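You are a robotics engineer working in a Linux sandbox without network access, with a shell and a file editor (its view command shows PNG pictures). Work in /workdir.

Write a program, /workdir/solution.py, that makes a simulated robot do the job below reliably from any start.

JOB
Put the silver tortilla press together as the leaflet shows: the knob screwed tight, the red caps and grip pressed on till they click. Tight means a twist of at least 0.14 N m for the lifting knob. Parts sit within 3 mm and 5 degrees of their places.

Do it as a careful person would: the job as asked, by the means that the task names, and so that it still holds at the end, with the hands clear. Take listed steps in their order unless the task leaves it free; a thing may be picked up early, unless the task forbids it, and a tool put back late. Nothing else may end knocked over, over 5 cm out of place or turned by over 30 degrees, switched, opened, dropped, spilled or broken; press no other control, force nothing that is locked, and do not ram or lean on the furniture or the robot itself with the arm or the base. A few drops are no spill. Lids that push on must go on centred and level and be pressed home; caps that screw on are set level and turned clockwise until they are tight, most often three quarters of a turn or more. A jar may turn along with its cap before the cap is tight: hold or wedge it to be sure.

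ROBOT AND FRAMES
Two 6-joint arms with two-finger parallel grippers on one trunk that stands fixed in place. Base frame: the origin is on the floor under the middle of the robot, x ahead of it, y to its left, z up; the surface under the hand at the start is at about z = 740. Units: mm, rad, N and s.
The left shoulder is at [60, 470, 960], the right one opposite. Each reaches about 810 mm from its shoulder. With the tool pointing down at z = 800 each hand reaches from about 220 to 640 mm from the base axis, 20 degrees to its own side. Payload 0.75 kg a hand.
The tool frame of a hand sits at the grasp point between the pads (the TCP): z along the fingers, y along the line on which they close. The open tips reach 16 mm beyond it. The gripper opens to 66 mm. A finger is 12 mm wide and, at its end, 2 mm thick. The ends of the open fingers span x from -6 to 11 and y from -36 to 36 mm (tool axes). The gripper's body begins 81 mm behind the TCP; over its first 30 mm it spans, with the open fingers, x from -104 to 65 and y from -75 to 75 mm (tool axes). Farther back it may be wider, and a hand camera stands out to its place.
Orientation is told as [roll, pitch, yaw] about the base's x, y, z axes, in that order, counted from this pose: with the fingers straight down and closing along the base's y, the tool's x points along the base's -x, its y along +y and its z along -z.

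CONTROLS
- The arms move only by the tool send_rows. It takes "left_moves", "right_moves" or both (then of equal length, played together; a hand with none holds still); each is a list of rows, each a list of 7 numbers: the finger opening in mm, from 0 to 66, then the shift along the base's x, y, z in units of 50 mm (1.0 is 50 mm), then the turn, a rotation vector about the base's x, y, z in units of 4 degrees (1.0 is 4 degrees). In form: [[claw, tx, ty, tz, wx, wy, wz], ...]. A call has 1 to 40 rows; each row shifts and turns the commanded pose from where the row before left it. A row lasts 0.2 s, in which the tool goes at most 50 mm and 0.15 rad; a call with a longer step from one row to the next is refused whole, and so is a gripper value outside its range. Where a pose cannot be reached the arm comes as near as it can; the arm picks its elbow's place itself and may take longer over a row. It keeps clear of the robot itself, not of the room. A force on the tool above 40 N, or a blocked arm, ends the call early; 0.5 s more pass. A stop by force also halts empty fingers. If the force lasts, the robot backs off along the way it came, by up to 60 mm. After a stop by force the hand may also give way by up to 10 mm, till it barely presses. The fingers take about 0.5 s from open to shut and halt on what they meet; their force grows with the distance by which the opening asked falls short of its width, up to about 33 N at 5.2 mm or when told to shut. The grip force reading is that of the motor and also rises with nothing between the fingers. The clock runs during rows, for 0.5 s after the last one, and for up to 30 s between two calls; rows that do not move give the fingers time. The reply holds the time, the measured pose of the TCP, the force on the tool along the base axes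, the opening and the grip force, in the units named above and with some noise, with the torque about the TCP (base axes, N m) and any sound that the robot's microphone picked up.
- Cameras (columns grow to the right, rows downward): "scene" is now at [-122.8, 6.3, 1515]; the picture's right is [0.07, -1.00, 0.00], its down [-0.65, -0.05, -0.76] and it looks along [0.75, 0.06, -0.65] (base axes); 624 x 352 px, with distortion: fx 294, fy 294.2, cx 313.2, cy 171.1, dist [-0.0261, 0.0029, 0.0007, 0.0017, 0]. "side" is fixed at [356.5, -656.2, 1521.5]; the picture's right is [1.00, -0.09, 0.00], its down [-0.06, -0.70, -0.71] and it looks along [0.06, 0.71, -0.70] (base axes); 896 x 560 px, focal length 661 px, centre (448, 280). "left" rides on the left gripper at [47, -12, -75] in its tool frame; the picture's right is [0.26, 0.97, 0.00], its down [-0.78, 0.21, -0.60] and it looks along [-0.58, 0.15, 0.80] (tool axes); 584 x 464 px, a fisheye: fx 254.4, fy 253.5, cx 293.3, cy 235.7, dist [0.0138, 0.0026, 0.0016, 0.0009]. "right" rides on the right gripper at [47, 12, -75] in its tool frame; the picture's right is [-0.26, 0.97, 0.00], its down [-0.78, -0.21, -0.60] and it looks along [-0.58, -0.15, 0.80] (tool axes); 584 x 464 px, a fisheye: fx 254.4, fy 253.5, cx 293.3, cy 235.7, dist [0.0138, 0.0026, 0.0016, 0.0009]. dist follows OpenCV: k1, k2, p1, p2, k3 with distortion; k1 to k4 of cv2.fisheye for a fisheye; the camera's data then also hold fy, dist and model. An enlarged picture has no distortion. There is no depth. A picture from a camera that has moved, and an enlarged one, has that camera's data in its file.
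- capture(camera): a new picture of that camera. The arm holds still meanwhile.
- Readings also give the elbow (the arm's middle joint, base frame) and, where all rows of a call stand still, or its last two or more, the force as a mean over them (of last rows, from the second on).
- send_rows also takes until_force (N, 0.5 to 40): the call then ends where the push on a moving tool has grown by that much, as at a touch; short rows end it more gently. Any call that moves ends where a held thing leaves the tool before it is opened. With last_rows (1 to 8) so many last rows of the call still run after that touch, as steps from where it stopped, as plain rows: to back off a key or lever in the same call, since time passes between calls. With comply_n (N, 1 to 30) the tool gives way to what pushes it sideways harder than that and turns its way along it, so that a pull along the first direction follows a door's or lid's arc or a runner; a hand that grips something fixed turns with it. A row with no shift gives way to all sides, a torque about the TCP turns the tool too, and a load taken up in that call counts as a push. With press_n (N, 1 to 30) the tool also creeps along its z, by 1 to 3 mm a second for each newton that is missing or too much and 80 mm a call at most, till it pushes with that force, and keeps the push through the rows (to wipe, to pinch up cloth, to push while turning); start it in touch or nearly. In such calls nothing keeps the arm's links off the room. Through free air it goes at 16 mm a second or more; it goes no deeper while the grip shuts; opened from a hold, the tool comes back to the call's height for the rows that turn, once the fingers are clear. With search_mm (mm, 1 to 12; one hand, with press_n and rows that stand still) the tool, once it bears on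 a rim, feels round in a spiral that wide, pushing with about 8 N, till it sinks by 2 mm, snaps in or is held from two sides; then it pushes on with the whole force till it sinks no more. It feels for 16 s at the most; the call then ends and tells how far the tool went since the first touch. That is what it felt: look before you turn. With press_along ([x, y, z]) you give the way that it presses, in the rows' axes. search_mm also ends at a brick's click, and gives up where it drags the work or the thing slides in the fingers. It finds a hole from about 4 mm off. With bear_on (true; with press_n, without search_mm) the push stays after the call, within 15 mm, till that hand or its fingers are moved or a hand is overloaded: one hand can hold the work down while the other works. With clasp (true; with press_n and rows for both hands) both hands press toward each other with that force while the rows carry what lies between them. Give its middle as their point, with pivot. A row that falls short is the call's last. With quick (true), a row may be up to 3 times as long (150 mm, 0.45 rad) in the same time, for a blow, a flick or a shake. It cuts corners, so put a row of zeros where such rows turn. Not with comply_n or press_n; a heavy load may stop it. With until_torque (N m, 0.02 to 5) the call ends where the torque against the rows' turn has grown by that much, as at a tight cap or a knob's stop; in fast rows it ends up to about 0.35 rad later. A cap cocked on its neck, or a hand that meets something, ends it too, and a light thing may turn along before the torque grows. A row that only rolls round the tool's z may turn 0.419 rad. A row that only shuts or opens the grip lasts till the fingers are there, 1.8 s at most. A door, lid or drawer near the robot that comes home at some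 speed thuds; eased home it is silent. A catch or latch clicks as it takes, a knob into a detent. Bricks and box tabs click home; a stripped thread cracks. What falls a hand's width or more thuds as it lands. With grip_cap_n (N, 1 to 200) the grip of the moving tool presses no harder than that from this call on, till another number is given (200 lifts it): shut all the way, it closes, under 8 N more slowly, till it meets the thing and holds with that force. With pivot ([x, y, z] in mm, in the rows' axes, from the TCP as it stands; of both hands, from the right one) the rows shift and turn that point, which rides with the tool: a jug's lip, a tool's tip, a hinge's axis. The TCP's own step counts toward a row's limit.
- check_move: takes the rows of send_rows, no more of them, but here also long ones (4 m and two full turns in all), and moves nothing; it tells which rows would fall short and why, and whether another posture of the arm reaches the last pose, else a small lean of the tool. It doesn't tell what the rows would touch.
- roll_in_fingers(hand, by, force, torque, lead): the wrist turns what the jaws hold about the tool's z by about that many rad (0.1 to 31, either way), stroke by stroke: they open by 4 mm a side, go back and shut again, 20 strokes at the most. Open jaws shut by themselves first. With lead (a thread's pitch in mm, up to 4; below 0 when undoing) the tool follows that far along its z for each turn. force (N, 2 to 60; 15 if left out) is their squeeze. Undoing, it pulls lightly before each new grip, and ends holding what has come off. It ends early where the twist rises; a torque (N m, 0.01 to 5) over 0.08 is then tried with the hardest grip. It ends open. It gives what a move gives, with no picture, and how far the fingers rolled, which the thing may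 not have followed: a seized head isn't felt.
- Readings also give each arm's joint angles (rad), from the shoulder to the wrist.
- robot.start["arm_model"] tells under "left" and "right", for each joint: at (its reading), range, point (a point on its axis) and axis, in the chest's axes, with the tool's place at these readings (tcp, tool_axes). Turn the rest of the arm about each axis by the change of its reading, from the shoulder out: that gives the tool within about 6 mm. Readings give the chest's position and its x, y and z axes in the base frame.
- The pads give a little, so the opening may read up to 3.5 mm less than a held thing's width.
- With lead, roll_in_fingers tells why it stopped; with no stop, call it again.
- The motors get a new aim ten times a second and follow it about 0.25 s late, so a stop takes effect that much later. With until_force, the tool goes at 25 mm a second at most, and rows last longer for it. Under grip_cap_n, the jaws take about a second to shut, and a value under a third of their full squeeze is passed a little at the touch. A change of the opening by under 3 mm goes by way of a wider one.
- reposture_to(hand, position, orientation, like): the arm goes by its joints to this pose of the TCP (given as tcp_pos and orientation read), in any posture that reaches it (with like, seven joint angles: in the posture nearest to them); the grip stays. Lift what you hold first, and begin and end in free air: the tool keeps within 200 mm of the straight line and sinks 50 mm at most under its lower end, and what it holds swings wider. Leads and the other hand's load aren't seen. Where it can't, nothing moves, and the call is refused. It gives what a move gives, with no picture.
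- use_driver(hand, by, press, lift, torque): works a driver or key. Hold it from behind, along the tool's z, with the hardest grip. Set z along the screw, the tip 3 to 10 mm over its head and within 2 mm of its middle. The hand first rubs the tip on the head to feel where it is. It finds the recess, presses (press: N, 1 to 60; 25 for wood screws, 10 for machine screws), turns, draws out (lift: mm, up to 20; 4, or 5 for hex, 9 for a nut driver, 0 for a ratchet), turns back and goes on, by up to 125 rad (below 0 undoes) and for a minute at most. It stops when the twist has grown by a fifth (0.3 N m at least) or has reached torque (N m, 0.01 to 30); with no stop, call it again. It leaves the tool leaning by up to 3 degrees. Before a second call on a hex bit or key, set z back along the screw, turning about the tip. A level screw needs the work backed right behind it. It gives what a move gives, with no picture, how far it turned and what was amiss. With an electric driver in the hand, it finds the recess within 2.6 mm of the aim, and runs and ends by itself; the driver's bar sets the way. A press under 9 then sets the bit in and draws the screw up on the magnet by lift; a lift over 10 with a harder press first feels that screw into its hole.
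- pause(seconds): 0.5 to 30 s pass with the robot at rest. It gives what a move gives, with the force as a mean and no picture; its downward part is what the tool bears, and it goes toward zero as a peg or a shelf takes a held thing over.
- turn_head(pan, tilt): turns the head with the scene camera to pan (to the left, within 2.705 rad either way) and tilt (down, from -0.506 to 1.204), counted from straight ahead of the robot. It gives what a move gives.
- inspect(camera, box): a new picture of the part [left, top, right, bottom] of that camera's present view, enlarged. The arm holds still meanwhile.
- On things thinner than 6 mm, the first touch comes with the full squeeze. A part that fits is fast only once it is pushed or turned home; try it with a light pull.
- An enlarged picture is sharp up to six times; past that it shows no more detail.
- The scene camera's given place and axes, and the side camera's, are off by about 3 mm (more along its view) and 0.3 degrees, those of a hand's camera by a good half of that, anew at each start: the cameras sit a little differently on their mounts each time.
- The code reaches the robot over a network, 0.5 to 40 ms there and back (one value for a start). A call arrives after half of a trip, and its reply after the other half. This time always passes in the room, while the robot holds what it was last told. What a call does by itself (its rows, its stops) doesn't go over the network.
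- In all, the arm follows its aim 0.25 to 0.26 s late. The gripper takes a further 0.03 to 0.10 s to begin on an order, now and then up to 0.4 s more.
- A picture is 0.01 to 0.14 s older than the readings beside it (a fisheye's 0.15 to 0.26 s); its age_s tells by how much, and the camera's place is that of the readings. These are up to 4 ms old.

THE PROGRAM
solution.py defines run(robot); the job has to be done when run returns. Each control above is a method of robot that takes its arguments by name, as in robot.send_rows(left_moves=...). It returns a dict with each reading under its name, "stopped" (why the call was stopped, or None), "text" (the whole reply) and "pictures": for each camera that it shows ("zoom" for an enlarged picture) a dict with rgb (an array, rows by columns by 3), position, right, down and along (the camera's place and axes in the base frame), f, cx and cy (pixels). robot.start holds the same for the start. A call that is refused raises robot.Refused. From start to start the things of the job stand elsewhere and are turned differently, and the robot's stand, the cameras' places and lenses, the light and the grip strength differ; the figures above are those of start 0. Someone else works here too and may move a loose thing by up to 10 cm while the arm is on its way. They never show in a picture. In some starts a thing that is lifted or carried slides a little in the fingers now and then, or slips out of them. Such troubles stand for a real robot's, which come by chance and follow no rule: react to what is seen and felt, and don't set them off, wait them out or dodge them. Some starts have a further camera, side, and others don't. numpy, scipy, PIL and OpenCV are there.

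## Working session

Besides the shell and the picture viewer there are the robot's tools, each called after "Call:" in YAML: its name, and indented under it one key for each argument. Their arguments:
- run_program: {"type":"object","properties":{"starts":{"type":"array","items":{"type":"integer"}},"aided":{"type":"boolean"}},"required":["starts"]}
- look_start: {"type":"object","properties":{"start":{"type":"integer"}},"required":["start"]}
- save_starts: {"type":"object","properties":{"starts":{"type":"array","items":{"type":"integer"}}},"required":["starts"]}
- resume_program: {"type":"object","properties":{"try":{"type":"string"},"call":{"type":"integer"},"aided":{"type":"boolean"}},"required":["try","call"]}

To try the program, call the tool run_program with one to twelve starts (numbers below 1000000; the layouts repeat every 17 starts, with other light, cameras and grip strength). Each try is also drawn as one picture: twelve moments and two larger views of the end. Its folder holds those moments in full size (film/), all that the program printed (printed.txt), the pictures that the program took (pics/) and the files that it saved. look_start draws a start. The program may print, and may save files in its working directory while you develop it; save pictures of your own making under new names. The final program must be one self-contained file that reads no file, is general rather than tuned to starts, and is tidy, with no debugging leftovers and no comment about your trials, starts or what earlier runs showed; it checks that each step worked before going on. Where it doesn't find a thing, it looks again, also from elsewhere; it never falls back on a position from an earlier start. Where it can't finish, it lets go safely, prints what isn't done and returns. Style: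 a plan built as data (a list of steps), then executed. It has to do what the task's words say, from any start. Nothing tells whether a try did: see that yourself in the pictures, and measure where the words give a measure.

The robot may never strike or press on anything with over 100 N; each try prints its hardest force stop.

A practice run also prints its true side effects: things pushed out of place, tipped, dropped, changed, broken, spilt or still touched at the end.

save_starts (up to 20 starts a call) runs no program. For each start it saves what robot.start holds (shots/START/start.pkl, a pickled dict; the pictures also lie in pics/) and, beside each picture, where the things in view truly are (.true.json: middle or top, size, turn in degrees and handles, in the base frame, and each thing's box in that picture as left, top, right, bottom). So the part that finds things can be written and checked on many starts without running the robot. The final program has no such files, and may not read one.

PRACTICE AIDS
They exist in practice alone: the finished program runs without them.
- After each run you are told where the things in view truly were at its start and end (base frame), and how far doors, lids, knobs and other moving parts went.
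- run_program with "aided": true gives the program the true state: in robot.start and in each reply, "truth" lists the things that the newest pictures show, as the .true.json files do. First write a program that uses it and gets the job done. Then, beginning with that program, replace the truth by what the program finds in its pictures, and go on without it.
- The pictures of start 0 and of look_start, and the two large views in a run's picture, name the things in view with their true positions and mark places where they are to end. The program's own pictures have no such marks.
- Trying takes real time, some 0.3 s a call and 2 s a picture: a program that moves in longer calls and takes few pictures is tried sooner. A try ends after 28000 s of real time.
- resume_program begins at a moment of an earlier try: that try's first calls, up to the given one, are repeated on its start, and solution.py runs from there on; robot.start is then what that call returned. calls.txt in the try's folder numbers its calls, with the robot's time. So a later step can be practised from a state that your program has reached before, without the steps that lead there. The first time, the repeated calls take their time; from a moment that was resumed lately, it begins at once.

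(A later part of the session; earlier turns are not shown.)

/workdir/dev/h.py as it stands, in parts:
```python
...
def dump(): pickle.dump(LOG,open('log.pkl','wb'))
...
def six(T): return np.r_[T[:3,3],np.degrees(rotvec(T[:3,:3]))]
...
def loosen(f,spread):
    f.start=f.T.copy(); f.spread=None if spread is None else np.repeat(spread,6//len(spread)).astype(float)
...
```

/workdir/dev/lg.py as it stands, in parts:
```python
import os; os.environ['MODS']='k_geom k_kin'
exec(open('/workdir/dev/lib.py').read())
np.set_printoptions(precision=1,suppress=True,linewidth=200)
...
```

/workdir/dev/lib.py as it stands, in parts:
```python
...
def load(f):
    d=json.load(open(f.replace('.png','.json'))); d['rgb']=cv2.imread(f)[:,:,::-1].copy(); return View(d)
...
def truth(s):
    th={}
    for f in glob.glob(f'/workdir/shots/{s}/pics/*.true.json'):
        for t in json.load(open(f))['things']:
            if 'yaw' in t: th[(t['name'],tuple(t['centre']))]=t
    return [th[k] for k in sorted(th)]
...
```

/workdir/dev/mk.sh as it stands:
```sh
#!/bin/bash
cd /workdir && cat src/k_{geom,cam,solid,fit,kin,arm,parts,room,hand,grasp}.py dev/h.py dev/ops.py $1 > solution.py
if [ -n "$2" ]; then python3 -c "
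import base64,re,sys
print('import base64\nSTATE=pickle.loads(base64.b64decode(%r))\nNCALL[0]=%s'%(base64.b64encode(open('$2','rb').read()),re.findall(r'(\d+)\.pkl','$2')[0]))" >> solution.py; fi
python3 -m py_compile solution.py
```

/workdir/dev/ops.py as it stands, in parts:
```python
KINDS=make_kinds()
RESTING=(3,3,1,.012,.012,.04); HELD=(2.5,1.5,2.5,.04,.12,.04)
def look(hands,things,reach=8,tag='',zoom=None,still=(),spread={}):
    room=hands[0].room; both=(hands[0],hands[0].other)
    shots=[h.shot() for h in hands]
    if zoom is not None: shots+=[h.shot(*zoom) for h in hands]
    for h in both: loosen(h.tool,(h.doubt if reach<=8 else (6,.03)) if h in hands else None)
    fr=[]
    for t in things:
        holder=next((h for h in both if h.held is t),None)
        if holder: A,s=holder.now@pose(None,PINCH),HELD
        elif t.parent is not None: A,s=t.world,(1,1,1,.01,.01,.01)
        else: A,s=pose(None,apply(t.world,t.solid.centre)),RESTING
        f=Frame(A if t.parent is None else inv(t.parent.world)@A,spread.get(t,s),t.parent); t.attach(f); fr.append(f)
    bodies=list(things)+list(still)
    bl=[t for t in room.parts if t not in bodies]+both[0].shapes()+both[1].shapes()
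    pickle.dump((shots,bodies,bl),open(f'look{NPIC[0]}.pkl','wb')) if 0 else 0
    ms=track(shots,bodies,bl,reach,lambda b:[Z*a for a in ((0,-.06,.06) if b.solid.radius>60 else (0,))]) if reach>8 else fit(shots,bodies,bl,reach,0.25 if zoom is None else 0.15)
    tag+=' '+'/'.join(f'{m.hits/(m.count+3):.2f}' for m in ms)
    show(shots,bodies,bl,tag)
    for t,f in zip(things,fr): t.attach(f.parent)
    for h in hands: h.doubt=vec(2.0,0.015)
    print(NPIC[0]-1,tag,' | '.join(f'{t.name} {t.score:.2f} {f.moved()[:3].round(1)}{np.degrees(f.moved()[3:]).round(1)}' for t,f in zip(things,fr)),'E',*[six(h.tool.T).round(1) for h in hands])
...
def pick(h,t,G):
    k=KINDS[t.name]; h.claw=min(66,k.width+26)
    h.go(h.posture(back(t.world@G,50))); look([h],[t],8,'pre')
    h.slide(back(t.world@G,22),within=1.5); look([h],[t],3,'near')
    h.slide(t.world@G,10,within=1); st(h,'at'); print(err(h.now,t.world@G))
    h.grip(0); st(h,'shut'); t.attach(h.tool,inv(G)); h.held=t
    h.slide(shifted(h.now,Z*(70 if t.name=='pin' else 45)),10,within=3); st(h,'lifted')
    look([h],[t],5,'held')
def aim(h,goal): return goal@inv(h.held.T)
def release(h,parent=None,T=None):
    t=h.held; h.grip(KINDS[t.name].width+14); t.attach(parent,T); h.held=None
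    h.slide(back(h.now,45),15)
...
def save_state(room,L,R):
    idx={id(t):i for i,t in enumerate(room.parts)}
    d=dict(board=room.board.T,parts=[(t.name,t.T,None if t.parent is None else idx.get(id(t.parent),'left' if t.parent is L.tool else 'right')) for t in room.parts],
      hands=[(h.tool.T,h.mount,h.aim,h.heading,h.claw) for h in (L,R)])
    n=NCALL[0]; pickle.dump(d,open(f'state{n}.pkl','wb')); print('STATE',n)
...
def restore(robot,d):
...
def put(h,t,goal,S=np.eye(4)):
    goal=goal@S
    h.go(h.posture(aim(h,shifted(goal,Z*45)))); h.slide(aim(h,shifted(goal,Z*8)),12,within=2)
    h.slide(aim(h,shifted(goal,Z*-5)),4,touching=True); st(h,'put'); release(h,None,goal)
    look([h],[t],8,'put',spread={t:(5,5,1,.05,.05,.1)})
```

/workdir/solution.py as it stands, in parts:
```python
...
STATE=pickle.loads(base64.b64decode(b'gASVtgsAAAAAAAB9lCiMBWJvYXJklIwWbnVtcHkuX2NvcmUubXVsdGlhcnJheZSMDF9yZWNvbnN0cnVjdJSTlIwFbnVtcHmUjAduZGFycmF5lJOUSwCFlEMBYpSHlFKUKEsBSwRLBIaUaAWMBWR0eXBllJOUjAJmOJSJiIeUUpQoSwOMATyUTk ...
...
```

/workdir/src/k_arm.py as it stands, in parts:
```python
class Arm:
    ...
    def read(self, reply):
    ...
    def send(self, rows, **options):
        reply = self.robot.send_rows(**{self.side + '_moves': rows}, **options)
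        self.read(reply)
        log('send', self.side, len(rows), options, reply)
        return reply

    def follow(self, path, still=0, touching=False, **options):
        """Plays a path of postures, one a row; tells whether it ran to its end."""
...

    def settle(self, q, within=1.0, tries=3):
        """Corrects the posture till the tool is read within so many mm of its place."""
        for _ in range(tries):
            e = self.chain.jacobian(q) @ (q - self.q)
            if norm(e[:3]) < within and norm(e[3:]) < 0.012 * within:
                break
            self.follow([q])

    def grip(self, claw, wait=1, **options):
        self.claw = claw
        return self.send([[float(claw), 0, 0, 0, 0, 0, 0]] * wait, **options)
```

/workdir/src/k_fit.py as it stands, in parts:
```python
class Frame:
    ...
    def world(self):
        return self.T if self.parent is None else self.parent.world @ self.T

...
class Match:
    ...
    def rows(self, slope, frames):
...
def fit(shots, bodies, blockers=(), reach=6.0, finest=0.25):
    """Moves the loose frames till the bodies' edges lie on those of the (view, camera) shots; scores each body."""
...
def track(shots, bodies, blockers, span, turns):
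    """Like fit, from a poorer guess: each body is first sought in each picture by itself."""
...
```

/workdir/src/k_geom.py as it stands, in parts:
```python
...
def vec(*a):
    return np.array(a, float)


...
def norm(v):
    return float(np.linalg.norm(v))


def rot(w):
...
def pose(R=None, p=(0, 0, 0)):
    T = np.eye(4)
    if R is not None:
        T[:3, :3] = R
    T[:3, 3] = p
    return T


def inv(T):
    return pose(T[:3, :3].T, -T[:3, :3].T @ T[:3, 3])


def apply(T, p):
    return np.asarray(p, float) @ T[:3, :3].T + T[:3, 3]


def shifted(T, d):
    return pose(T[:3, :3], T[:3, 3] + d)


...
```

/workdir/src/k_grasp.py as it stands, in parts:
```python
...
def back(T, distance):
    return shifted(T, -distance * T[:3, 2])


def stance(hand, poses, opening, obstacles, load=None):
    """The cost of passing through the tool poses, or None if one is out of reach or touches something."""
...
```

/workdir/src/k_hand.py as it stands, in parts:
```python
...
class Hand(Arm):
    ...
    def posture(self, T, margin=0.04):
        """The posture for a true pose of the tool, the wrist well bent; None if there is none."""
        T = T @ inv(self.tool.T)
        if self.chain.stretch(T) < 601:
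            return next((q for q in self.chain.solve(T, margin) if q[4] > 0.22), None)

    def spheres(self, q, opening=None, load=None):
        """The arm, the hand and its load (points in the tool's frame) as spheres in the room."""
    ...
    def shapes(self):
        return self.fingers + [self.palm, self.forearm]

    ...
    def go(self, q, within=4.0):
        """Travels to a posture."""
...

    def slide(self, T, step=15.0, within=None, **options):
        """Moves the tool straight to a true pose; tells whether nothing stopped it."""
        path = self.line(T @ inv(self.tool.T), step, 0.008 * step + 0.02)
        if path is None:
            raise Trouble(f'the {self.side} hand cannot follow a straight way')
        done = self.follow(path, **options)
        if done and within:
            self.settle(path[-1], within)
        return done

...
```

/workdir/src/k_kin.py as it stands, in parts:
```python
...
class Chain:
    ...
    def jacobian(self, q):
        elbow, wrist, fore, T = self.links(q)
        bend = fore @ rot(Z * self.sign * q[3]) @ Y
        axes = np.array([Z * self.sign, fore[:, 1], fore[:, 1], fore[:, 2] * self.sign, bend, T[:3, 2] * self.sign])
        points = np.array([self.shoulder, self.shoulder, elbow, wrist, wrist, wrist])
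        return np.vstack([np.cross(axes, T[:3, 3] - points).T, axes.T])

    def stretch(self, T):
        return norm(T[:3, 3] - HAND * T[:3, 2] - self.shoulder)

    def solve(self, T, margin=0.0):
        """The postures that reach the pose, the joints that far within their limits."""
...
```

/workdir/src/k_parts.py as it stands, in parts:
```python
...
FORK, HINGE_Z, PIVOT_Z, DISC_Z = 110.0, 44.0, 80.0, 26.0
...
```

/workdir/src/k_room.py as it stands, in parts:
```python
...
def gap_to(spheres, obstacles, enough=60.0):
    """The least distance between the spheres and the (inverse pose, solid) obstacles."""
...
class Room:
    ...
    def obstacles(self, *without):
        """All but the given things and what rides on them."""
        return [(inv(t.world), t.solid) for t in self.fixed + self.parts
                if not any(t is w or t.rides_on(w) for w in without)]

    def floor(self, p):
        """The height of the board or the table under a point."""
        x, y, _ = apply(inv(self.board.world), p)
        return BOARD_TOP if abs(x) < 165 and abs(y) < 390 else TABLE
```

View /workdir/pics/a.png

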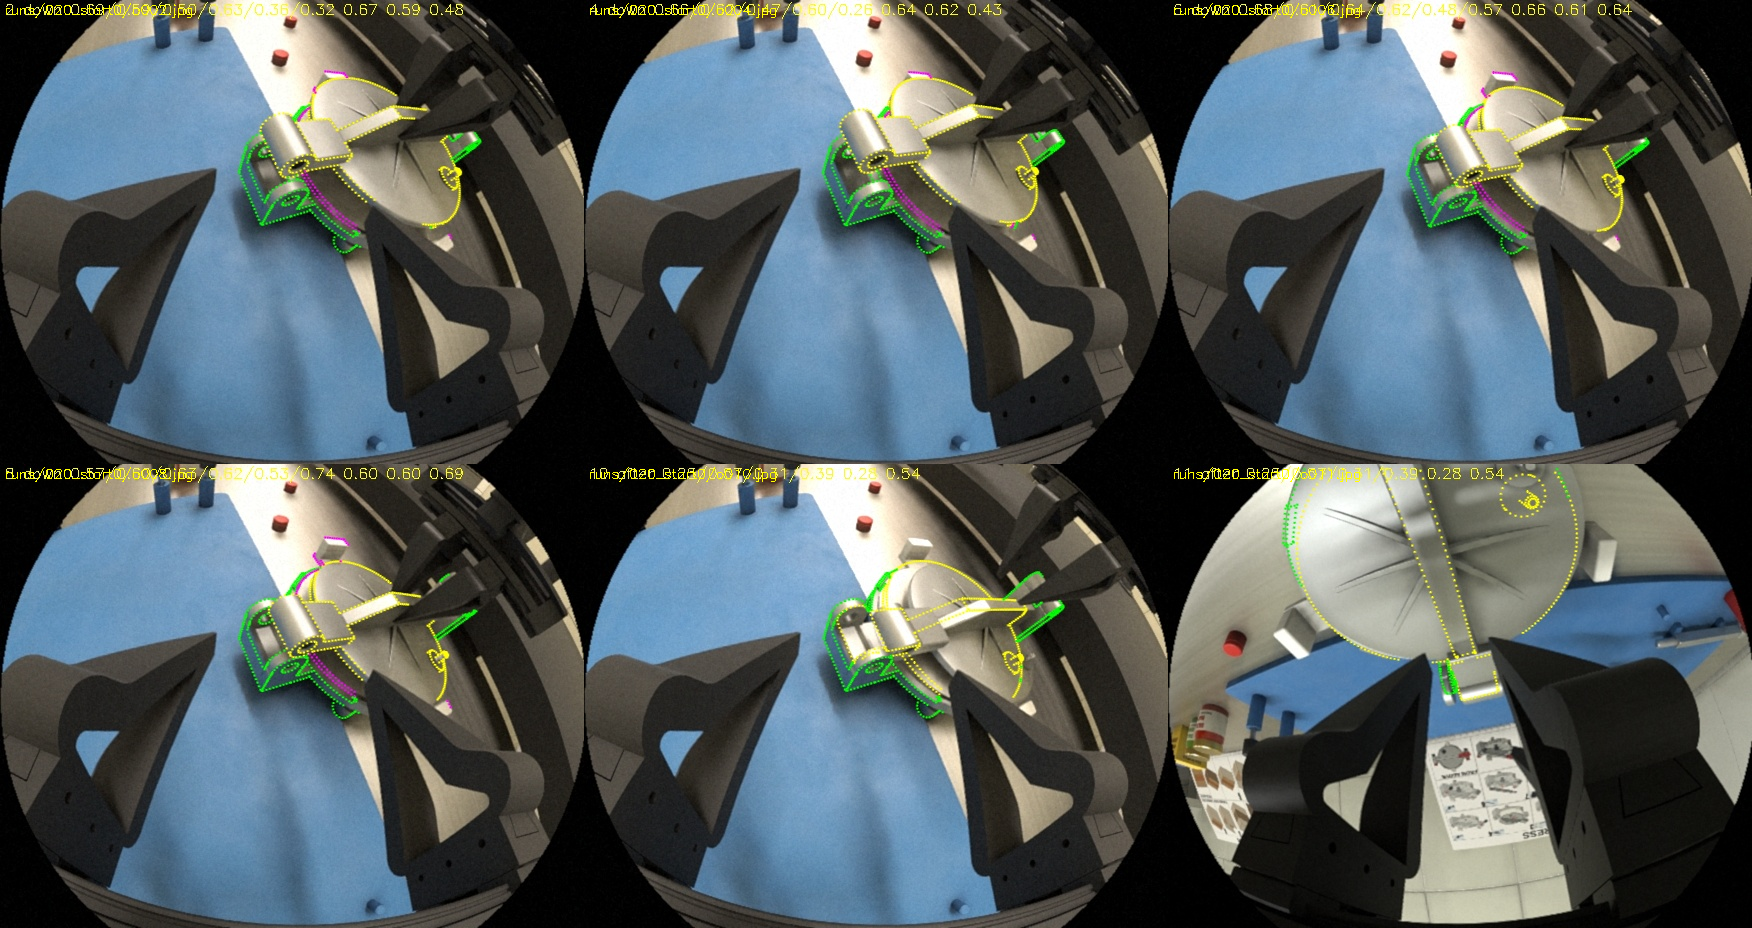

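```bash
cd /workdir && cat > dev/e14.py <<'E'
def main(robot):
    room,L,R,P=restore(robot,STATE); base=P['base'][0]; t=P['upper'][0]; h=R
    h.slide(shifted(h.now,Z*30),10); h.read(robot.pause(seconds=1.0))
    look([L,R],[t,base],25,'close',still=P['lower'])
    out=[]
    for j,amp,step in ((0,12,2),(2,24,4),(1,48,8),(4,24,4),(3,24,6)):
        a0=h.aim.copy(); seq=list(range(step,amp+1,step))+list(range(amp-step,-amp-1,-step))+list(range(-amp+step,1,step))
        for v in seq:
            a=a0.copy(); a[j]+=v*1e-3
            h.send(h.rows([a])); h.aim=a; q1=h.q.copy(); T1=h.T.copy(); f1=h.force
            h.read(robot.pause(seconds=0.8)); M=None
            if j in(0,3):
                shot=L.shot(); loosen(L.tool,None); loosen(R.tool,(5,.03)); loosen(t,None); loosen(base,None)
                fit([shot],[t],[base]+L.shapes()+R.shapes(),3); M=t.world.copy()
            out.append((j,v,q1,h.q.copy(),T1,h.T.copy(),f1,h.force,M,t.T.copy()))
    pickle.dump(out,open('out.pkl','wb'))
E
dev/mk.sh dev/e14.py runs/019_start0/state117.pkl
```

```text
(no output)
```

Call:
resume_program:
  try: "019_start0"
  call: 117

```text
start 0: the program ran to its end; ended at 361 s after 268 calls; force stops 0; side effects: tp platen is still touched; picture: runs/021_start0/film.png
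truly, at the start (base frame, mm): press base middle [558.0, 137.0, 798.0], turned -74.0 degrees; lower press plate middle [668.0, 466.0, 766.0], turned -115.0 degrees; upper press plate middle [588.0, -105.0, 772.0], turned -90.0 degrees; press lever middle [497.0, 376.0, 770.0], turned -180.0 degrees; pivot pin middle [447.0, -240.0, 792.0], turned -90.0 degrees; pivot pin middle [507.0, -240.0, 792.0], turned -90.0 degrees; pin cap middle [356.0, -176.0, 749.0], turned 55.0 degrees; pin cap middle [457.0, -153.0, 761.0], turned -89.0 degrees; lever grip middle [430.0, 387.0, 791.0], turned -92.0 degrees; lifting knob middle [679.0, -291.0, 753.0], turned 86.0 degrees; red salsa jar middle [452.0, -385.0, 776.0], turned -100.0 degrees; green salsa jar middle [472.0, -475.0, 776.0], turned -98.0 degrees; blue parts board middle [572.0, 110.0, 768.0], turned -90.0 degrees
truly, at the end (base frame, mm): press base middle [343.0, 31.0, 793.0], turned -88.0 degrees; lower press plate middle [344.0, 31.0, 786.0], turned 92.0 degrees; upper press plate middle [362.0, 21.0, 862.0], turned -87.0 degrees; press lever middle [497.0, 375.0, 770.0], turned -180.0 degrees; pivot pin middle [447.0, -240.0, 792.0], turned -90.0 degrees; pivot pin middle [507.0, -240.0, 792.0], turned -90.0 degrees; pin cap middle [356.0, -176.0, 749.0], turned 55.0 degrees; pin cap middle [287.0, -303.0, 749.0], turned 119.0 degrees; lever grip middle [430.0, 387.0, 791.0], turned -92.0 degrees; lifting knob middle [679.0, -291.0, 753.0], turned 86.0 degrees; blue parts board middle [572.0, 110.0, 768.0], turned -90.0 degrees; press leaflet middle [861.0, 98.0, 873.0], turned -88.0 degrees; red salsa jar middle [452.0, -385.0, 776.0], turned -100.0 degrees
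1 close 0.64/0.57/0.70/0.62/0.03/0.64 upper 0.64 [ 0.1 -0.  -0.1][-0.  0.  0.] | base 0.57 [0.5 2.4 0.3][ 0.1 -0.1  0.4] E [ 3.9  1.5 -0.2 -0.4  0.9  0.9] [  6.5 -12.1   5.4   0.8   2.8  -0.3]
```

```bash
cd /workdir && cat > /tmp/a.py <<'E'
import os; os.environ['MODS']='k_geom k_kin'
exec(open('/workdir/dev/lib.py').read())
np.set_printoptions(precision=1,suppress=True,linewidth=200)
o=pickle.load(open('runs/021_start0/out.pkl','rb'))
for j in (0,2,1,4,3):
    r=[x for x in o if x[0]==j]; q0=r[0][3]; print('joint',j)
    for x in r:
        s=f'{x[1]:4d} q1 {np.rint((x[2]-q0)*1e3).astype(int)} q2 {np.rint((x[3]-q0)*1e3).astype(int)}'
        if x[8] is not None: s+=f' read {apply(x[5]@x[9],(0,110,0))-apply(r[0][5]@x[9],(0,110,0))} seen {apply(x[8],(0,110,0))-apply(r[0][8],(0,110,0))}'
        print(s.replace('  ',' '))
E
python3 /tmp/a.py
```

```text
joint 0
  2 q1 [-2 2 0 0 0 0] q2 [0 0 0 0 0 0] read [0. 0. 0.] seen [0. 0. 0.]
  4 q1 [ 1 0 0 -2 0 0] q2 [ 1 0 0 -2 0 0] read [-0.5 1.1 0.9] seen [-0.8 1.  1.1]
  6 q1 [ 3 -1 0 -2 0 1] q2 [ 3 -1 -1 -2 0 1] read [-1.6 2.3 2. ] seen [-1.8 2.1 2.3]
  8 q1 [ 5 -1 -1 -2 0 1] q2 [ 7 -3 -3 -2 0 1] read [-2.5 3.3 3.3] seen [-2.5 3.3 3.5]
 10 q1 [ 8 -3 -3 -2 0 3] q2 [ 8 -3 -3 -2 0 3] read [-4.1 4.7 4.4] seen [-4.2 5.1 4.6]
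 12 q1 [ 8 -3 -3 -2 0 1] q2 [10 -5 -3 -2 0 1] read [-4.2 5.1 4.8] seen [-4.2 5.5 5.4]
 10 q1 [10 -5 -3 -2 0 0] q2 [10 -7 -3 -2 0 0] read [-4.1 5.3 5.6] seen [-4.2 5.8 6.2]
  8 q1 [ 8 -7 -3 -2 0 0] q2 [ 8 -7 -5 -2 0 0] read [-4.1 5.6 6.4] seen [-4. 6. 7.]
  6 q1 [ 8 -7 -5 -2 0 0] q2 [ 8 -8 -5 -2 0 0] read [-3.6 5.3 6.9] seen [-3.7 5.6 7.2]
  4 q1 [ 5 -8 -5 -2 0 0] q2 [ 5 -8 -3 0 0 0] read [-2.3 4.5 7.4] seen [-2.4 4.5 7.6]
  2 q1 [ 5 -8 -3 0 0 0] q2 [ 3 -10 -3  0  0  0] read [-1.3 3.6 7.9] seen [-1.5 4.3 8. ]
  0 q1 [ 1 -10 -3  0  2 -4] q2 [ 1 -10 -3  0  2 -4] read [-0.4 2.8 8.3] seen [-0.6 3.5 8.5]
 -2 q1 [ 0 -12 -3  0  2 -4] q2 [ 0 -12 -3  0  0 -2] read [0.7 2.2 8.7] seen [0.7 2.8 8.9]
 -4 q1 [ -4 -12 -3  0 -2 -2] q2 [ -4 -12 -1  0 -2 -2] read [2.5 1.3 8.7] seen [2.3 1.7 9. ]
 -6 q1 [ -4 -14 -1  0 -2 -2] q2 [ -6 -14 -1  0 -2 -2] read [2.8 0.9 9.1] seen [2.5 1. 9.2]
 -8 q1 [ -7 -14 -1  0 -2 -2] q2 [ -7 -14 -1  0 -2 -2] read [ 4.2 -0.1 10. ] seen [4. 0.1 9.8]
 -10 q1 [ -9 -14 -1  0 -2 -2] q2 [ -9 -15 -3  0 -2 -2] read [ 5.3 -0.7 10.6] seen [ 5.1 -0.4 10.5]
 -12 q1 [-11 -15 -3  0 -2 -2] q2 [-11 -15 -3  0 -2 -2] read [ 6. -1.3 10.8] seen [ 5.7 -0.8 10.9]
 -10 q1 [-11 -15 -3  0 -2 -2] q2 [-11 -15 -3  0 -2 -2] read [ 6.1 -1.2 11.1] seen [ 5.8 -0.8 11.2]
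 -8 q1 [-11 -15 -3  0 -2 -2] q2 [-11 -17 -3  0 -2 -2] read [ 6.2 -0.7 11.6] seen [ 6. -0.7 11.9]
 -6 q1 [ -9 -17 -3  0  0 -2] q2 [ -9 -17 -5  0  0 -2] read [ 5.2 -0.1 12.4] seen [ 5.3 0.2 12.7]
 -4 q1 [ -7 -17 -5  0  0  0] q2 [ -7 -17 -5  0  2  1] read [ 4.1 0.5 12.8] seen [ 4.3 0.9 13.3]
 -2 q1 [ -6 -17 -7  0  2  3] q2 [ -6 -17 -3 -2 -2  3] read [ 3.4 1.5 12.8] seen [ 3.3 1.8 13. ]
  0 q1 [ -4 -17 -3 -2 -2  3] q2 [ -2 -19 -3 -2 -2  3] read [ 2.3 2.3 12.7] seen [ 2.4 2.8 13.3]
joint 2
  4 q1 [ 0 0 -2 2 1 0] q2 [0 0 0 0 0 0]
  8 q1 [0 0 5 0 0 0] q2 [0 0 7 2 0 0]
 12 q1 [ 0 0 10 2 -4 0] q2 [ 0 0 10 5 0 -2]
 16 q1 [ 0 0 10 5 0 -2] q2 [ 0 -2 12 5 -2 -2]
 20 q1 [ 0 -2 15 0 -2 -2] q2 [ 0 -2 17 0 -2 -2]
 24 q1 [ 0 -2 21 0 5 -2] q2 [ 0 -2 21 2 5 -2]
 20 q1 [ 0 -2 21 0 1 -2] q2 [ 0 -2 22 0 0 0]
 16 q1 [ 0 -2 22 0 0 0] q2 [ 0 -3 22 0 0 0]
 12 q1 [ 2 -3 21 0 1 -4] q2 [ 2 -3 19 0 1 -4]
  8 q1 [ 2 -3 8 0 7 -4] q2 [ 2 -3 7 0 8 -4]
  4 q1 [ 2 -3 7 5 7 -7] q2 [ 2 -3 5 5 7 -5]
  0 q1 [ 2 -3 3 5 7 -5] q2 [ 2 -3 1 5 7 -5]
 -4 q1 [ 2 -3 -7 5 7 -5] q2 [ 2 -3 -7 3 7 -4]
 -8 q1 [ 2 -3 -13  3  8 -5] q2 [ 2 -3 -14  3  8 -5]
 -12 q1 [ 2 -3 -14  2  0  0] q2 [ 2 -3 -13  0 -2  2]
 -16 q1 [ 2 -3 -13  0 -2  2] q2 [ 2 -3 -13  0 -2  0]
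 -20 q1 [ 2 -3 -16  0  1 -5] q2 [ 2 -3 -20  2  1 -5]
 -24 q1 [ 2 -3 -23  2  3 -4] q2 [ 2 -3 -23  2  3 -4]
 -20 q1 [ 2 -3 -26  5  3 -5] q2 [ 2 -3 -26  5  3 -5]
 -16 q1 [ 2 -3 -26  5  3 -5] q2 [ 2 -3 -26  5  3 -5]
 -12 q1 [ 2 -3 -26  5  3 -5] q2 [ 2 -3 -25  5  5 -5]
 -8 q1 [ 2 -5 -18  5  5 -4] q2 [ 2 -5 -18  5  3 -4]
 -4 q1 [ 2 -5 -13  5  3 -7] q2 [ 2 -5 -13  5  3 -7]
  0 q1 [ 2 -5 -11  5  3 -7] q2 [ 2 -5 -9 5 3 -7]
joint 1
  8 q1 [ 0 0 -2 0 0 0] q2 [0 0 0 0 0 0]
 16 q1 [ 0 0 0 0 0 -4] q2 [ 0 0 0 0 0 -4]
 24 q1 [ 0 2 2 -2 2 -2] q2 [ 0 2 2 -3 2 -2]
 32 q1 [ 0 5 2 -3 0 -2] q2 [-2 5 2 -3 0 -2]
 40 q1 [-2 16 7 -3 0 -2] q2 [-2 16 5 -3 0 -2]
 48 q1 [ 0 19 5 -3 0 -2] q2 [ 0 19 7 -3 0 -2]
 40 q1 [ 0 21 5 -2 2 -2] q2 [ 0 21 5 -2 4 -2]
 32 q1 [ 0 21 5 -2 2 -2] q2 [ 0 21 5 -2 2 -2]
 24 q1 [ 0 21 5 0 2 -5] q2 [ 1 21 5 -3 2 0]
 16 q1 [ 1 21 5 -3 0 0] q2 [ 1 21 5 -3 -1 0]
  8 q1 [ 1 21 5 -3 4 -2] q2 [ 1 19 3 -3 4 -2]
  0 q1 [ 1 19 0 0 7 -5] q2 [ 1 19 -2 0 7 -5]
 -8 q1 [ 1 19 -2 -2 2 -4] q2 [ 1 17 -2 -2 2 -4]
 -16 q1 [ 1 17 -5 -2 7 -5] q2 [ 1 16 -7 -2 7 -5]
 -24 q1 [ 1 16 -9 -2 9 -4] q2 [ 1 16 -9 -2 9 -4]
 -32 q1 [ 1  9 -11 -2  9 -11] q2 [ 1  9 -12 -2  9 -11]
 -40 q1 [ 1  3 -12  0 11 -9] q2 [ 1  2 -14  0 11 -9]
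 -48 q1 [ 1 -2 -18  2 14 -9] q2 [ 1 -7 -19  2 13 -9]
 -40 q1 [ 1 -7 -16  0  6 -7] q2 [ 1 -7 -16 -2  7 -7]
 -32 q1 [ 1 -9 -16 -3  9 -4] q2 [ 1 -9 -16 -3 11 -4]
 -24 q1 [ 1 -9 -14 -3  7  2] q2 [ 1 -9 -12 -3  7  0]
 -16 q1 [ 1 -9 -11 -2  4 -2] q2 [ 1 -11 -9 -2  4 -2]
 -8 q1 [ 0 -11 -9 -2  4 -2] q2 [ 0 -11 -9 -2  4 -2]
  0 q1 [ 0 -11 -7 -2  4  0] q2 [ 0 -9 -7 -2 4 0]
joint 4
  4 q1 [0 0 0 0 0 0] q2 [0 0 0 0 0 0]
  8 q1 [ 0 0 3 -1 0 2] q2 [ 0 0 5 -1 2 2]
 12 q1 [ 0 0 5 -1 5 2] q2 [ 0 0 5 -1 5 2]
 16 q1 [ 0 0 5 -1 7 2] q2 [ 0 0 5 -1 7 2]
 20 q1 [ 0 0 7 -1 10 2] q2 [ 0 0 7 -1 12 2]
 24 q1 [ 0 0 7 -1 17 0] q2 [ 0 0 7 -1 17 0]
 20 q1 [ 0 0 7 -1 19 0] q2 [ 0 2 5 -1 19 0]
 16 q1 [ 0 2 5 -1 19 -2] q2 [ 0 2 5 -1 19 -2]
 12 q1 [ 0 2 5 -1 16 -2] q2 [ 0 2 5 -1 16 -2]
  8 q1 [ 0 2 5 -1 16 -2] q2 [ 0 2 3 -1 14 -2]
  4 q1 [ 0 2 3 -1 10 -2] q2 [ 0 2 3 -1 10 -2]
  0 q1 [ 0 2 3 -1 5 -2] q2 [ 0 2 3 -1 3 -2]
 -4 q1 [ 0 2 3 -1 3 -4] q2 [ 0 4 2 -1 3 -4]
 -8 q1 [ 0 4 2 -1 -4 -2] q2 [ 0 4 2 -1 -4 -2]
 -12 q1 [ 0  4  2 -1 -11 -2] q2 [ 0  4  2 -1 -12 -2]
 -16 q1 [ 0  4  3 -1 -12 -2] q2 [ 0  4  3 -1 -12 -2]
 -20 q1 [ 0  4  3 -1 -18 -2] q2 [ 0  4  3 -1 -18 -2]
 -24 q1 [ 0  4  3  0 -18 -2] q2 [ 0  4  3  0 -18 -2]
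 -20 q1 [ 0  4  3  0 -18 -2] q2 [ 0  4  3  0 -18 -2]
 -16 q1 [ 0  4  9  0 -19 -2] q2 [ 0  4  9  0 -21 -2]
 -12 q1 [ 0  4  9  0 -18 -2] q2 [ 0  4  9  0 -18 -2]
 -8 q1 [ 0  4  9  0 -16 -2] q2 [ 0  4  9  0 -16 -2]
 -4 q1 [ 0  4 10  0 -14 -2] q2 [ 0  4 10  0 -14 -2]
  0 q1 [ 0  4 10  0 -11 -2] q2 [ 0  4 10  0 -11 -4]
joint 3
  6 q1 [0 0 0 0 0 0] q2 [0 0 0 0 0 0] read [0. 0. 0.] seen [0. 0. 0.]
 12 q1 [-2 0 -7 13 16 -3] q2 [ 0 0 -7 13 16 -1] read [-1.1 -2.8 -0.3] seen [-1.3 -2.1 0.2]
 18 q1 [ 0 0 -7 13 16 2] q2 [ 0 0 -7 13 16 2] read [-1.2 -3. -0.5] seen [-1.5 -2.4 -0.1]
 24 q1 [ 0 0 -7 23 13 0] q2 [ 0 0 -7 23 13 0] read [-2.8 -2.1 -2.2] seen [-3. -1.4 -1.9]
 18 q1 [ 0 0 -5 18 13 -1] q2 [ 0 0 -5 18 11 -1] read [-2.2 -1.7 -1.3] seen [-2.2 -1.3 -1.2]
 12 q1 [ 0 0 -5 16 11 -1] q2 [ 0 0 -5 16 11 -1] read [-2.2 -1.8 -1.5] seen [-2.1 -1.2 -1.3]
  6 q1 [ 0 0 -5 13 11 -1] q2 [ 0 0 -5 13 11 -1] read [-1.4 -1.6 -1. ] seen [-1.4 -1.2 -0.6]
  0 q1 [ 0 0 -5 11 11 -5] q2 [ 0 0 -7 11 11 -5] read [-1. -0.9 -0.3] seen [-1.1 -0.7 0. ]
 -6 q1 [ 0 0 -7 -3 11 -3] q2 [ 0 0 -7 -5 11 -3] read [ 1.3 -0.6 2.9] seen [ 1.3 -0.5 2.8]
 -12 q1 [ 0 0 -7 -5 11 -3] q2 [ 0 0 -7 -5 11 -3] read [ 1.3 -0.6 2.8] seen [ 1.3 -0.5 2.7]
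 -18 q1 [ 0  0 -5 -10 11 -3] q2 [ 0  0 -5 -10 11 -3] read [ 2. -0.7 3.7] seen [ 2. -0.4 3.5]
 -24 q1 [ 0  0 -7 -14 11 -5] q2 [ -2  0 -7 -14 11 -5] read [ 2.6 -0.1 4.6] seen [ 2.8 -0.1 4.4]
 -18 q1 [ -2  0 -7 -14 11 -5] q2 [ 0  0 -7 -14 11 -5] read [ 2.6 -0.1 4.6] seen [ 2.8 -0.1 4.4]
 -12 q1 [ 0  0 -7 -14 11 -3] q2 [ -2  0 -5 -14 11 -3] read [ 2.7 -0.4 4.4] seen [ 2.8 -0.3 4.2]
 -6 q1 [ 0  0 -5 -14 11  2] q2 [ 0  1 -5 -14  9  2] read [ 2.4 -0.7 3.9] seen [ 2.6 -0.8 3.8]
  0 q1 [ 0 1 -5 -3 9 2] q2 [ 0 1 -5 -3 9 2] read [ 1.1 -1.1 1.9] seen [ 0.9 -0.9 1.8]
```

```bash
cd /workdir
python3 - <<'E'
s=open('src/k_arm.py').read()
i=s.index('    def settle('); j=s.index('    def grip(')
s=s[:i]+'''    def settle(self, q, within=1.0, point=(0, 0, 0), tries=4):
        """Corrects the posture till a point of the tool is read within so many mm of its place.

        Small errors are made up without the shoulder, which has the most friction."""
        for _ in range(tries):
            J = self.chain.jacobian(q)
            J = np.vstack([J[:3] + np.cross(J[3:].T, self.T[:3, :3] @ point).T, 45 * J[3:]])
            e = J @ (q - self.q)
            if norm(e) < 1.2 * within:
                break
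            step = q - self.q
            if abs(step[1]) < 0.008:
                J[:, 1] = 0
                step = np.linalg.solve(J.T @ J + 150 * np.eye(6), J.T @ e)
            self.follow([self.q + 0.85 * step], still=1)

'''+s[j:]
open('src/k_arm.py','w').write(s)
s=open('src/k_hand.py').read()
s=s.replace("def slide(self, T, step=15.0, within=None, **options):","def slide(self, T, step=15.0, within=None, point=(0, 0, 0), **options):")
s=s.replace("""        done = self.follow(path, **options)
        if done and within:
            self.settle(path[-1], within)""","""        done = self.follow(path, still=1 if within else 0, **options)
        if done and within:
            self.settle(path[-1], within, point)""")
open('src/k_hand.py','w').write(s)
s=open('dev/ops.py').read()
s=s.replace("    shots=[h.shot() for h in hands]\n    if zoom","    r=hands[0].robot.pause(seconds=0.5); [h.read(r) for h in both]\n    shots=[h.shot() for h in hands]\n    if zoom")
open('dev/ops.py','w').write(s)
E
cat > dev/e15.py <<'E'
def main(robot):
    room,L,R,P=restore(robot,STATE); base=P['base'][0]; t=P['upper'][0]; h=R
    K=pose(None,(0,110.4,11.7)); seat=lambda: base.world@pose(None,(0,FORK,HINGE_Z))
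    def goal(dx,dz,roll): return seat()@pose(rot(Y*np.radians(-roll)),(dx,0,dz))@inv(K)
    def e(): return six(inv(seat())@t.world@K).round(1)
    h.slide(shifted(h.now,Z*20),10)
    look([L,R],[t,base],25,'close',still=P['lower']); print(e())
    pt=lambda: (t.T@K)[:3,3]; s=-1
    h.slide(aim(h,goal(5*s,34,10*s)),5,within=0.8,point=pt()); print(e())
    look([L,R],[t,base],3,'down',still=P['lower']); print(e())
    h.slide(aim(h,goal(5*s,32,10*s)),5,within=0.8,point=pt()); print(e())
    for dx,dz,roll in((5,20,10),(-3.5,18.5,10),(-2.5,13,0),(0,6,0),(0,-4,0)):
        h.slide(aim(h,goal(dx*s,dz,roll*s)),2.5,touching=True); print(e(),h.force)
        look([L,R],[t,base],4,'down',still=P['lower']); print('   ',e())
    release(h,base); look([L,R],[t,base],12,'after',spread={t:(3,.03)}); print('upper',six(t.T),e()); h.go(h.home); L.go(L.home)
    save_state(room,L,R)
E
sed -i "s/^    print(NPIC\[0\]-1,tag,' | '.join(f'{t.name} {t.score:.2f} {f.moved.*/    if VERB: print(NPIC[0]-1,tag,' | '.join(f'{t.name} {t.score:.2f} {f.moved()[:3].round(1)}{np.degrees(f.moved()[3:]).round(1)}' for t,f in zip(things,fr)))/; s/^KINDS=make_kinds()/KINDS=make_kinds(); VERB=1/" dev/ops.py
dev/mk.sh dev/e15.py runs/019_start0/state117.pkl
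```

```text
(no output)
```

Call:
resume_program:
  try: "019_start0"
  call: 117

```text
start 0: the program ran to its end; ended at 166 s after 43 calls; force stops 0; side effects: none; picture: runs/022_start0/film.png
truly, at the start (base frame, mm): press base middle [558.0, 137.0, 798.0], turned -74.0 degrees; lower press plate middle [668.0, 466.0, 766.0], turned -115.0 degrees; upper press plate middle [588.0, -105.0, 772.0], turned -90.0 degrees; press lever middle [497.0, 376.0, 770.0], turned -180.0 degrees; pivot pin middle [447.0, -240.0, 792.0], turned -90.0 degrees; pivot pin middle [507.0, -240.0, 792.0], turned -90.0 degrees; pin cap middle [356.0, -176.0, 749.0], turned 55.0 degrees; pin cap middle [457.0, -153.0, 761.0], turned -89.0 degrees; lever grip middle [430.0, 387.0, 791.0], turned -92.0 degrees; lifting knob middle [679.0, -291.0, 753.0], turned 86.0 degrees; red salsa jar middle [452.0, -385.0, 776.0], turned -100.0 degrees; green salsa jar middle [472.0, -475.0, 776.0], turned -98.0 degrees; blue parts board middle [572.0, 110.0, 768.0], turned -90.0 degrees
truly, at the end (base frame, mm): press base middle [343.0, 31.0, 793.0], turned -88.0 degrees; lower press plate middle [344.0, 31.0, 786.0], turned 92.0 degrees; upper press plate middle [360.0, 31.0, 800.0], turned -88.0 degrees; press lever middle [497.0, 375.0, 770.0], turned -180.0 degrees; pivot pin middle [447.0, -240.0, 792.0], turned -90.0 degrees; pivot pin middle [507.0, -240.0, 792.0], turned -90.0 degrees; pin cap middle [356.0, -176.0, 749.0], turned 55.0 degrees; pin cap middle [287.0, -303.0, 749.0], turned 119.0 degrees; lever grip middle [430.0, 387.0, 791.0], turned -92.0 degrees; lifting knob middle [679.0, -291.0, 753.0], turned 86.0 degrees; red salsa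 jar middle [452.0, -385.0, 776.0], turned -100.0 degrees; green salsa jar middle [472.0, -475.0, 776.0], turned -98.0 degrees; brown carton left wall middle [297.0, -665.0, 748.0], turned to 2.0 degrees (shut 90.0, open 0.0); brown carton left bottom flap middle [212.0, -665.0, 748.0], turned to 0.0 degrees (shut 90.0, open 0.0); masa flour box middle [492.0, -580.0, 777.0], turned -7.0 degrees; brown carton left top flap middle [382.0, -665.0, 748.0], turned to 0.0 degrees (shut 90.0, open 0.0)
truly, parts that move: brown carton left wall turns from 90 (shut) to 0 (open) degrees: 2 at the start, 2 to 2 on the way, 2 at the end; brown carton left bottom flap turns from 90 (shut) to 0 (open) degrees: 0 at the start, 0 to 0 on the way, 0 at the end; brown carton left top flap turns from 90 (shut) to 0 (open) degrees: 0 at the start, 0 to 0 on the way, 0 at the end
1 close 0.65/0.58/0.80/0.64/0.16/0.66 upper 0.65 [ 0.2  0.3 -0.2][-0.1 -0.  -0. ] | base 0.57 [0.4 2.5 0.3][ 0.1 -0.   0.4]
[15.1 -0.2 34.5  2.6 -3.1  1.1]
[-5.2 -0.2 33.8  0.  10.2 -0.1]
3 down 0.69/0.55/0.59/0.60/0.51 upper 0.66 [-0.  -0.4 -0.1][ 0.2 -0.1  0.4] | base 0.55 [-0.7  0.8 -0.4][-0.  -0.1 -0. ]
[-1.4  1.8 37.   0.3 10.3 -0.9]
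[-3.9  0.9 31.8  0.1 10.1 -0. ]
[-4.8  0.8 21.4 -0.  10.1  0. ] [-1.5 -3.8 -2.4]
5 down 0.63/0.60/0.61/0.59/0.54/0.62 upper 0.62 [0.  0.2 0.1][-0.4 -0.1 -0.4] | base 0.60 [-0.2  0.1 -0.1][-0.   0.1  0. ]
    [-5.4  1.1 22.3  0.4 10.3  0.3]
[ 1.3 -1.9 13.5 -0.1  9.1  0.9] [ 2.3  9.  -7.4]
7 down 0.58/0.62/0.68/0.56/0.69/0.74 upper 0.58 [0.3 0.1 0.1][-0.3 -2.9 -0.3] | base 0.63 [-0.2 -0.2 -0. ][ 0. -0. -0.]
    [ 1.  -1.7 18.3  2.8  9.3  1.1]
[ 2.9 -2.9 10.7 -0.5 -0.2  0.4] [-2.7 -7.8 -5.1]
9 down 0.68/0.63/0.73/0.65/0.61/0.66 upper 0.67 [-0.1 -0.4 -0. ][-0.1 -0.   0. ] | base 0.64 [ 0.8 -0.7  0.3][-0.1 -0.2 -0.1]
    [ 0.1 -4.9  7.2 -1.4  0.2  1. ]
[ 0.1 -3.4  2.5 -0.7 -0.2  0.4] [-3.4 -8.  -6. ]
11 down 0.61/0.66/0.76/0.60/0.56/0.72 upper 0.61 [-0.5  0.1  0.1][ 0.  -0.1 -0. ] | base 0.66 [-0.  -0.1 -0. ][-0. -0.  0.]
    [ 0.2 -3.   2.4 -0.7 -0.3  0.2]
[-0.3 -1.6 -0.3 -0.2 -0.1  0.3] [-2.5 -1.3 -0.3]
13 down 0.63/0.63/0.73/0.55/0.57/0.68 upper 0.60 [ 0.6  0.3 -0. ][-0.3 -0.3  0.6] | base 0.62 [ 0.2  0.5 -0. ][-0.1 -0.1 -0. ]
    [ 0.6 -2.  -0.1 -0.1  0.5 -0.2]
15 after 0.66/0.61/0.63/0.48 upper 0.65 [ 0.3 -1.3 -0.4][-0.1 -0.7  0.2] | base 0.58 [ 0.1 -0.3  0. ][ 0.2  0.1 -0. ]
upper [ 0.16 -2.47 32.25  0.21 -0.21  0.04] [ 0.  -2.1  0.4  0.2 -0.2  0. ]
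STATE 160
```

```bash
cd /workdir && grep -h -B1 -A8 '"lifting knob"' shots/13/pics/000_scene.true.json | tr -d '\n ' | cut -c1-400; echo; python3 - <<'E'
exec(open('dev/lib.py').read())
for s in range(17):
    print(s,[(t['name'][-4:],t['centre'],t['tilt']) for t in truth(s) if t['name'] in('pin cap','lever grip','lifting knob') and t['tilt']>3])
E
cat >> dev/ops.py <<'E'
def holds(h,t,T,i,ways,opening,obs,loaded):
    """The cheapest turn of grasp i on the part at T: (cost, turn) or None."""
    k=KINDS[t.name]; G=k.grasps[i]; best=None
    load=np.c_[apply(inv(G),k.points),np.zeros(len(k.points))] if loaded else None
    for S in k.turns:
        A=T@S@G
        if A[2,2]>-0.3 or abs(A[2,1])>0.3 or h.chain.stretch(A)>600: continue
        v=stance(h,[A,back(A,45)]+[shifted(A,d) for d in ways],opening,obs)
        if v is not None and loaded and gap_to(h.spheres(h.posture(shifted(A,Z*3)),opening,load),obs)<0: v=None
        if v is not None and (best is None or v<best[0]): best=v,S
    return best
def spots(room,t,reserved=()):
    obs=room.obstacles(t); found=[]
    c=[vec(x,y,0) for x in range(270,680,30) for y in range(-390,480,30)]
    for p in sorted(c,key=lambda p:np.hypot(p[0]-60,abs(p[1])+470)):
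        z=room.floor(p); p=p+Z*z
        if any(room.floor(p+d)!=z for d in(X*45,-X*45,Y*45,-Y*45)) or any(norm(p-q)<100 for q in found): continue
        ring=np.array([(*(p+rot(Z*a)@X*r+Z*16),8) for r in(0,25,50) for a in np.arange(10)*np.pi/5])
        if gap_to(ring,obs)>5: found.append(p)
    return found[:9]
def rests(t,p):
    k=KINDS[t.name]; s=k.solid; out=[]
    if t.name!='pin': out.append(pose(None,p))
    for a in np.arange(12)*np.pi/6:
        R=rot(Z*a)@rot(Y*np.pi/2); out.append(pose(R,p+Z*s.high[0]-R@s.centre))
    return out
def next_hop(hands,t,goal,d):
    """(hand, grasp, None, turn) if the part can go straight to its goal, else (hand, grasp, resting pose)."""
    room=hands[0].room; k=KINDS[t.name]; obs=room.obstacles(hands[0].tool,hands[1].tool,t)
    keys=[(h,i) for h in hands for i in range(len(k.grasps))]
    lift=Z*(60 if t.name=='pin' and t.world[2,2]>.9 else 40)
    picks={x:v for x in keys if (v:=holds(x[0],t,t.world,x[1],[lift],k.width+20,obs,False))}
    value={x:(v[0],None,v[1]) for x in keys if (v:=holds(x[0],t,goal,x[1],[d],k.width+10,obs,False))}
    print(t.name,'picks',[(h.side[0],i) for h,i in picks],'goals',[(h.side[0],i) for h,i in value])
    R=[T for p in spots(room,t) for T in rests(t,p)]; cache={}
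    def c(j,x):
        if (j,x) not in cache: cache[j,x]=holds(x[0],t,R[j],x[1],[Z*40],k.width+20,obs,True)
        return cache[j,x]
    for _ in range(3):
        ok=[x for x in picks if x in value]
        if ok:
            x=min(ok,key=lambda x:picks[x][0]+value[x][0]); S=picks[x][1]; _,T,S2=value[x]
            return x[0],S@k.grasps[x[1]],T,S2@inv(S)
        left={j:min(v) for j in range(len(R)) if (v:=[c(j,x)[0]+value[x][0] for x in value if c(j,x)])}
        for group in(picks,keys):
            for x in group:
                v=[(c(j,x)[0]+3+left[j],j) for j in left if x not in value and c(j,x)]
                if v: j=min(v)[1]; value[x]=(min(v)[0],R[j],c(j,x)[1])
            if any(x in value for x in picks): break
def fetch(hands,t,goal,d):
    for _ in range(4):
        h,G,T,S=next_hop(hands,t,goal,d); print(h.side,'rest',None if T is None else six(T))
        if h.other.held is None and norm(h.other.q-h.other.home)>.1: h.other.go(h.other.home,15)
        pick(h,t,G)
        if T is None: return h,S
        put(h,t,T,S)
E
sed -i "s/look(\[h\],\[t\],8,'pre')$/look([h],[t],25,'pre',spread={t:(10,10,1,.03,.03,.3)})/; s/look(\[h\],\[t\],8,'put',spread={t:(5,5,1,.05,.05,.1)})/look([h],[t],15,'put',spread={t:(5,5,3,.15,.15,.15)})/; s/ st(h,'at'); print(err(h.now,t.world@G))//; s/; st(h,'lifted')$//" dev/ops.py
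cat > dev/e16.py <<'E'
def axle(base,low=True): return base.world@pose(rot(Y*-np.pi/2),(0,FORK,HINGE_Z) if low else (0,-FORK,PIVOT_Z))
def main(robot):
    room,L,R,P=restore(robot,STATE); base=P['base'][0]; t=P['pin'][0]
    goal=lambda d: axle(base)@pose(None,(0,0,24.2-60+d))
    h,S=fetch([L,R],t,goal(0),axle(base)[:3,2]*75)
    e=lambda: six(inv(goal(0)@S)@t.world).round(1)
    h.go(h.posture(aim(h,goal(78)@S))); look([h],[t,base],15,'over',still=P['lower']+P['upper']); print(e())
    h.slide(aim(h,goal(64)@S),5,within=0.8,point=t.T[:3,3]); look([h],[t,base],3,'near',still=P['lower']+P['upper']); print(e())
    print(six(S)); save_state(room,L,R)
E
dev/mk.sh dev/e16.py runs/022_start0/state160.pkl
```

```text
{"time_s":0.0,"things":[{"name":"pressbase","centre":[574.0,273.0,798.0],"size":[172.0,246.0,93.0],"yaw":-90.0,"tilt":0,"foot_top_z":[752.0,845.0],"box":[232,141,280,198]},{"name":"lowerpressplate","centre":[630.0,525.0,766.0],"size":[206.0,160.0,28.0],"yaw":93.0,"tilt":0,"foot_top_z":[752.0,780.0],"box":[167,144,223,174]},{"name":"upperpressplate","centre":[590.0,58.0,772.0],"size":[160.0,201.0,4

0 []
1 []
2 [(' cap', [447.0, -266.0, 749.0], 180)]
3 [(' cap', [640.0, -340.0, 751.0], 86)]
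4 []
5 [('grip', [367.0, 180.0, 752.0], 89)]
6 []
7 []
8 [('grip', [367.0, 109.0, 752.0], 89)]
9 [('knob', [339.0, -127.0, 753.0], 180)]
10 []
11 [(' cap', [575.0, -262.0, 749.0], 180)]
12 []
13 [('knob', [395.0, 275.0, 753.0], 69)]
14 []
15 []
16 []
```

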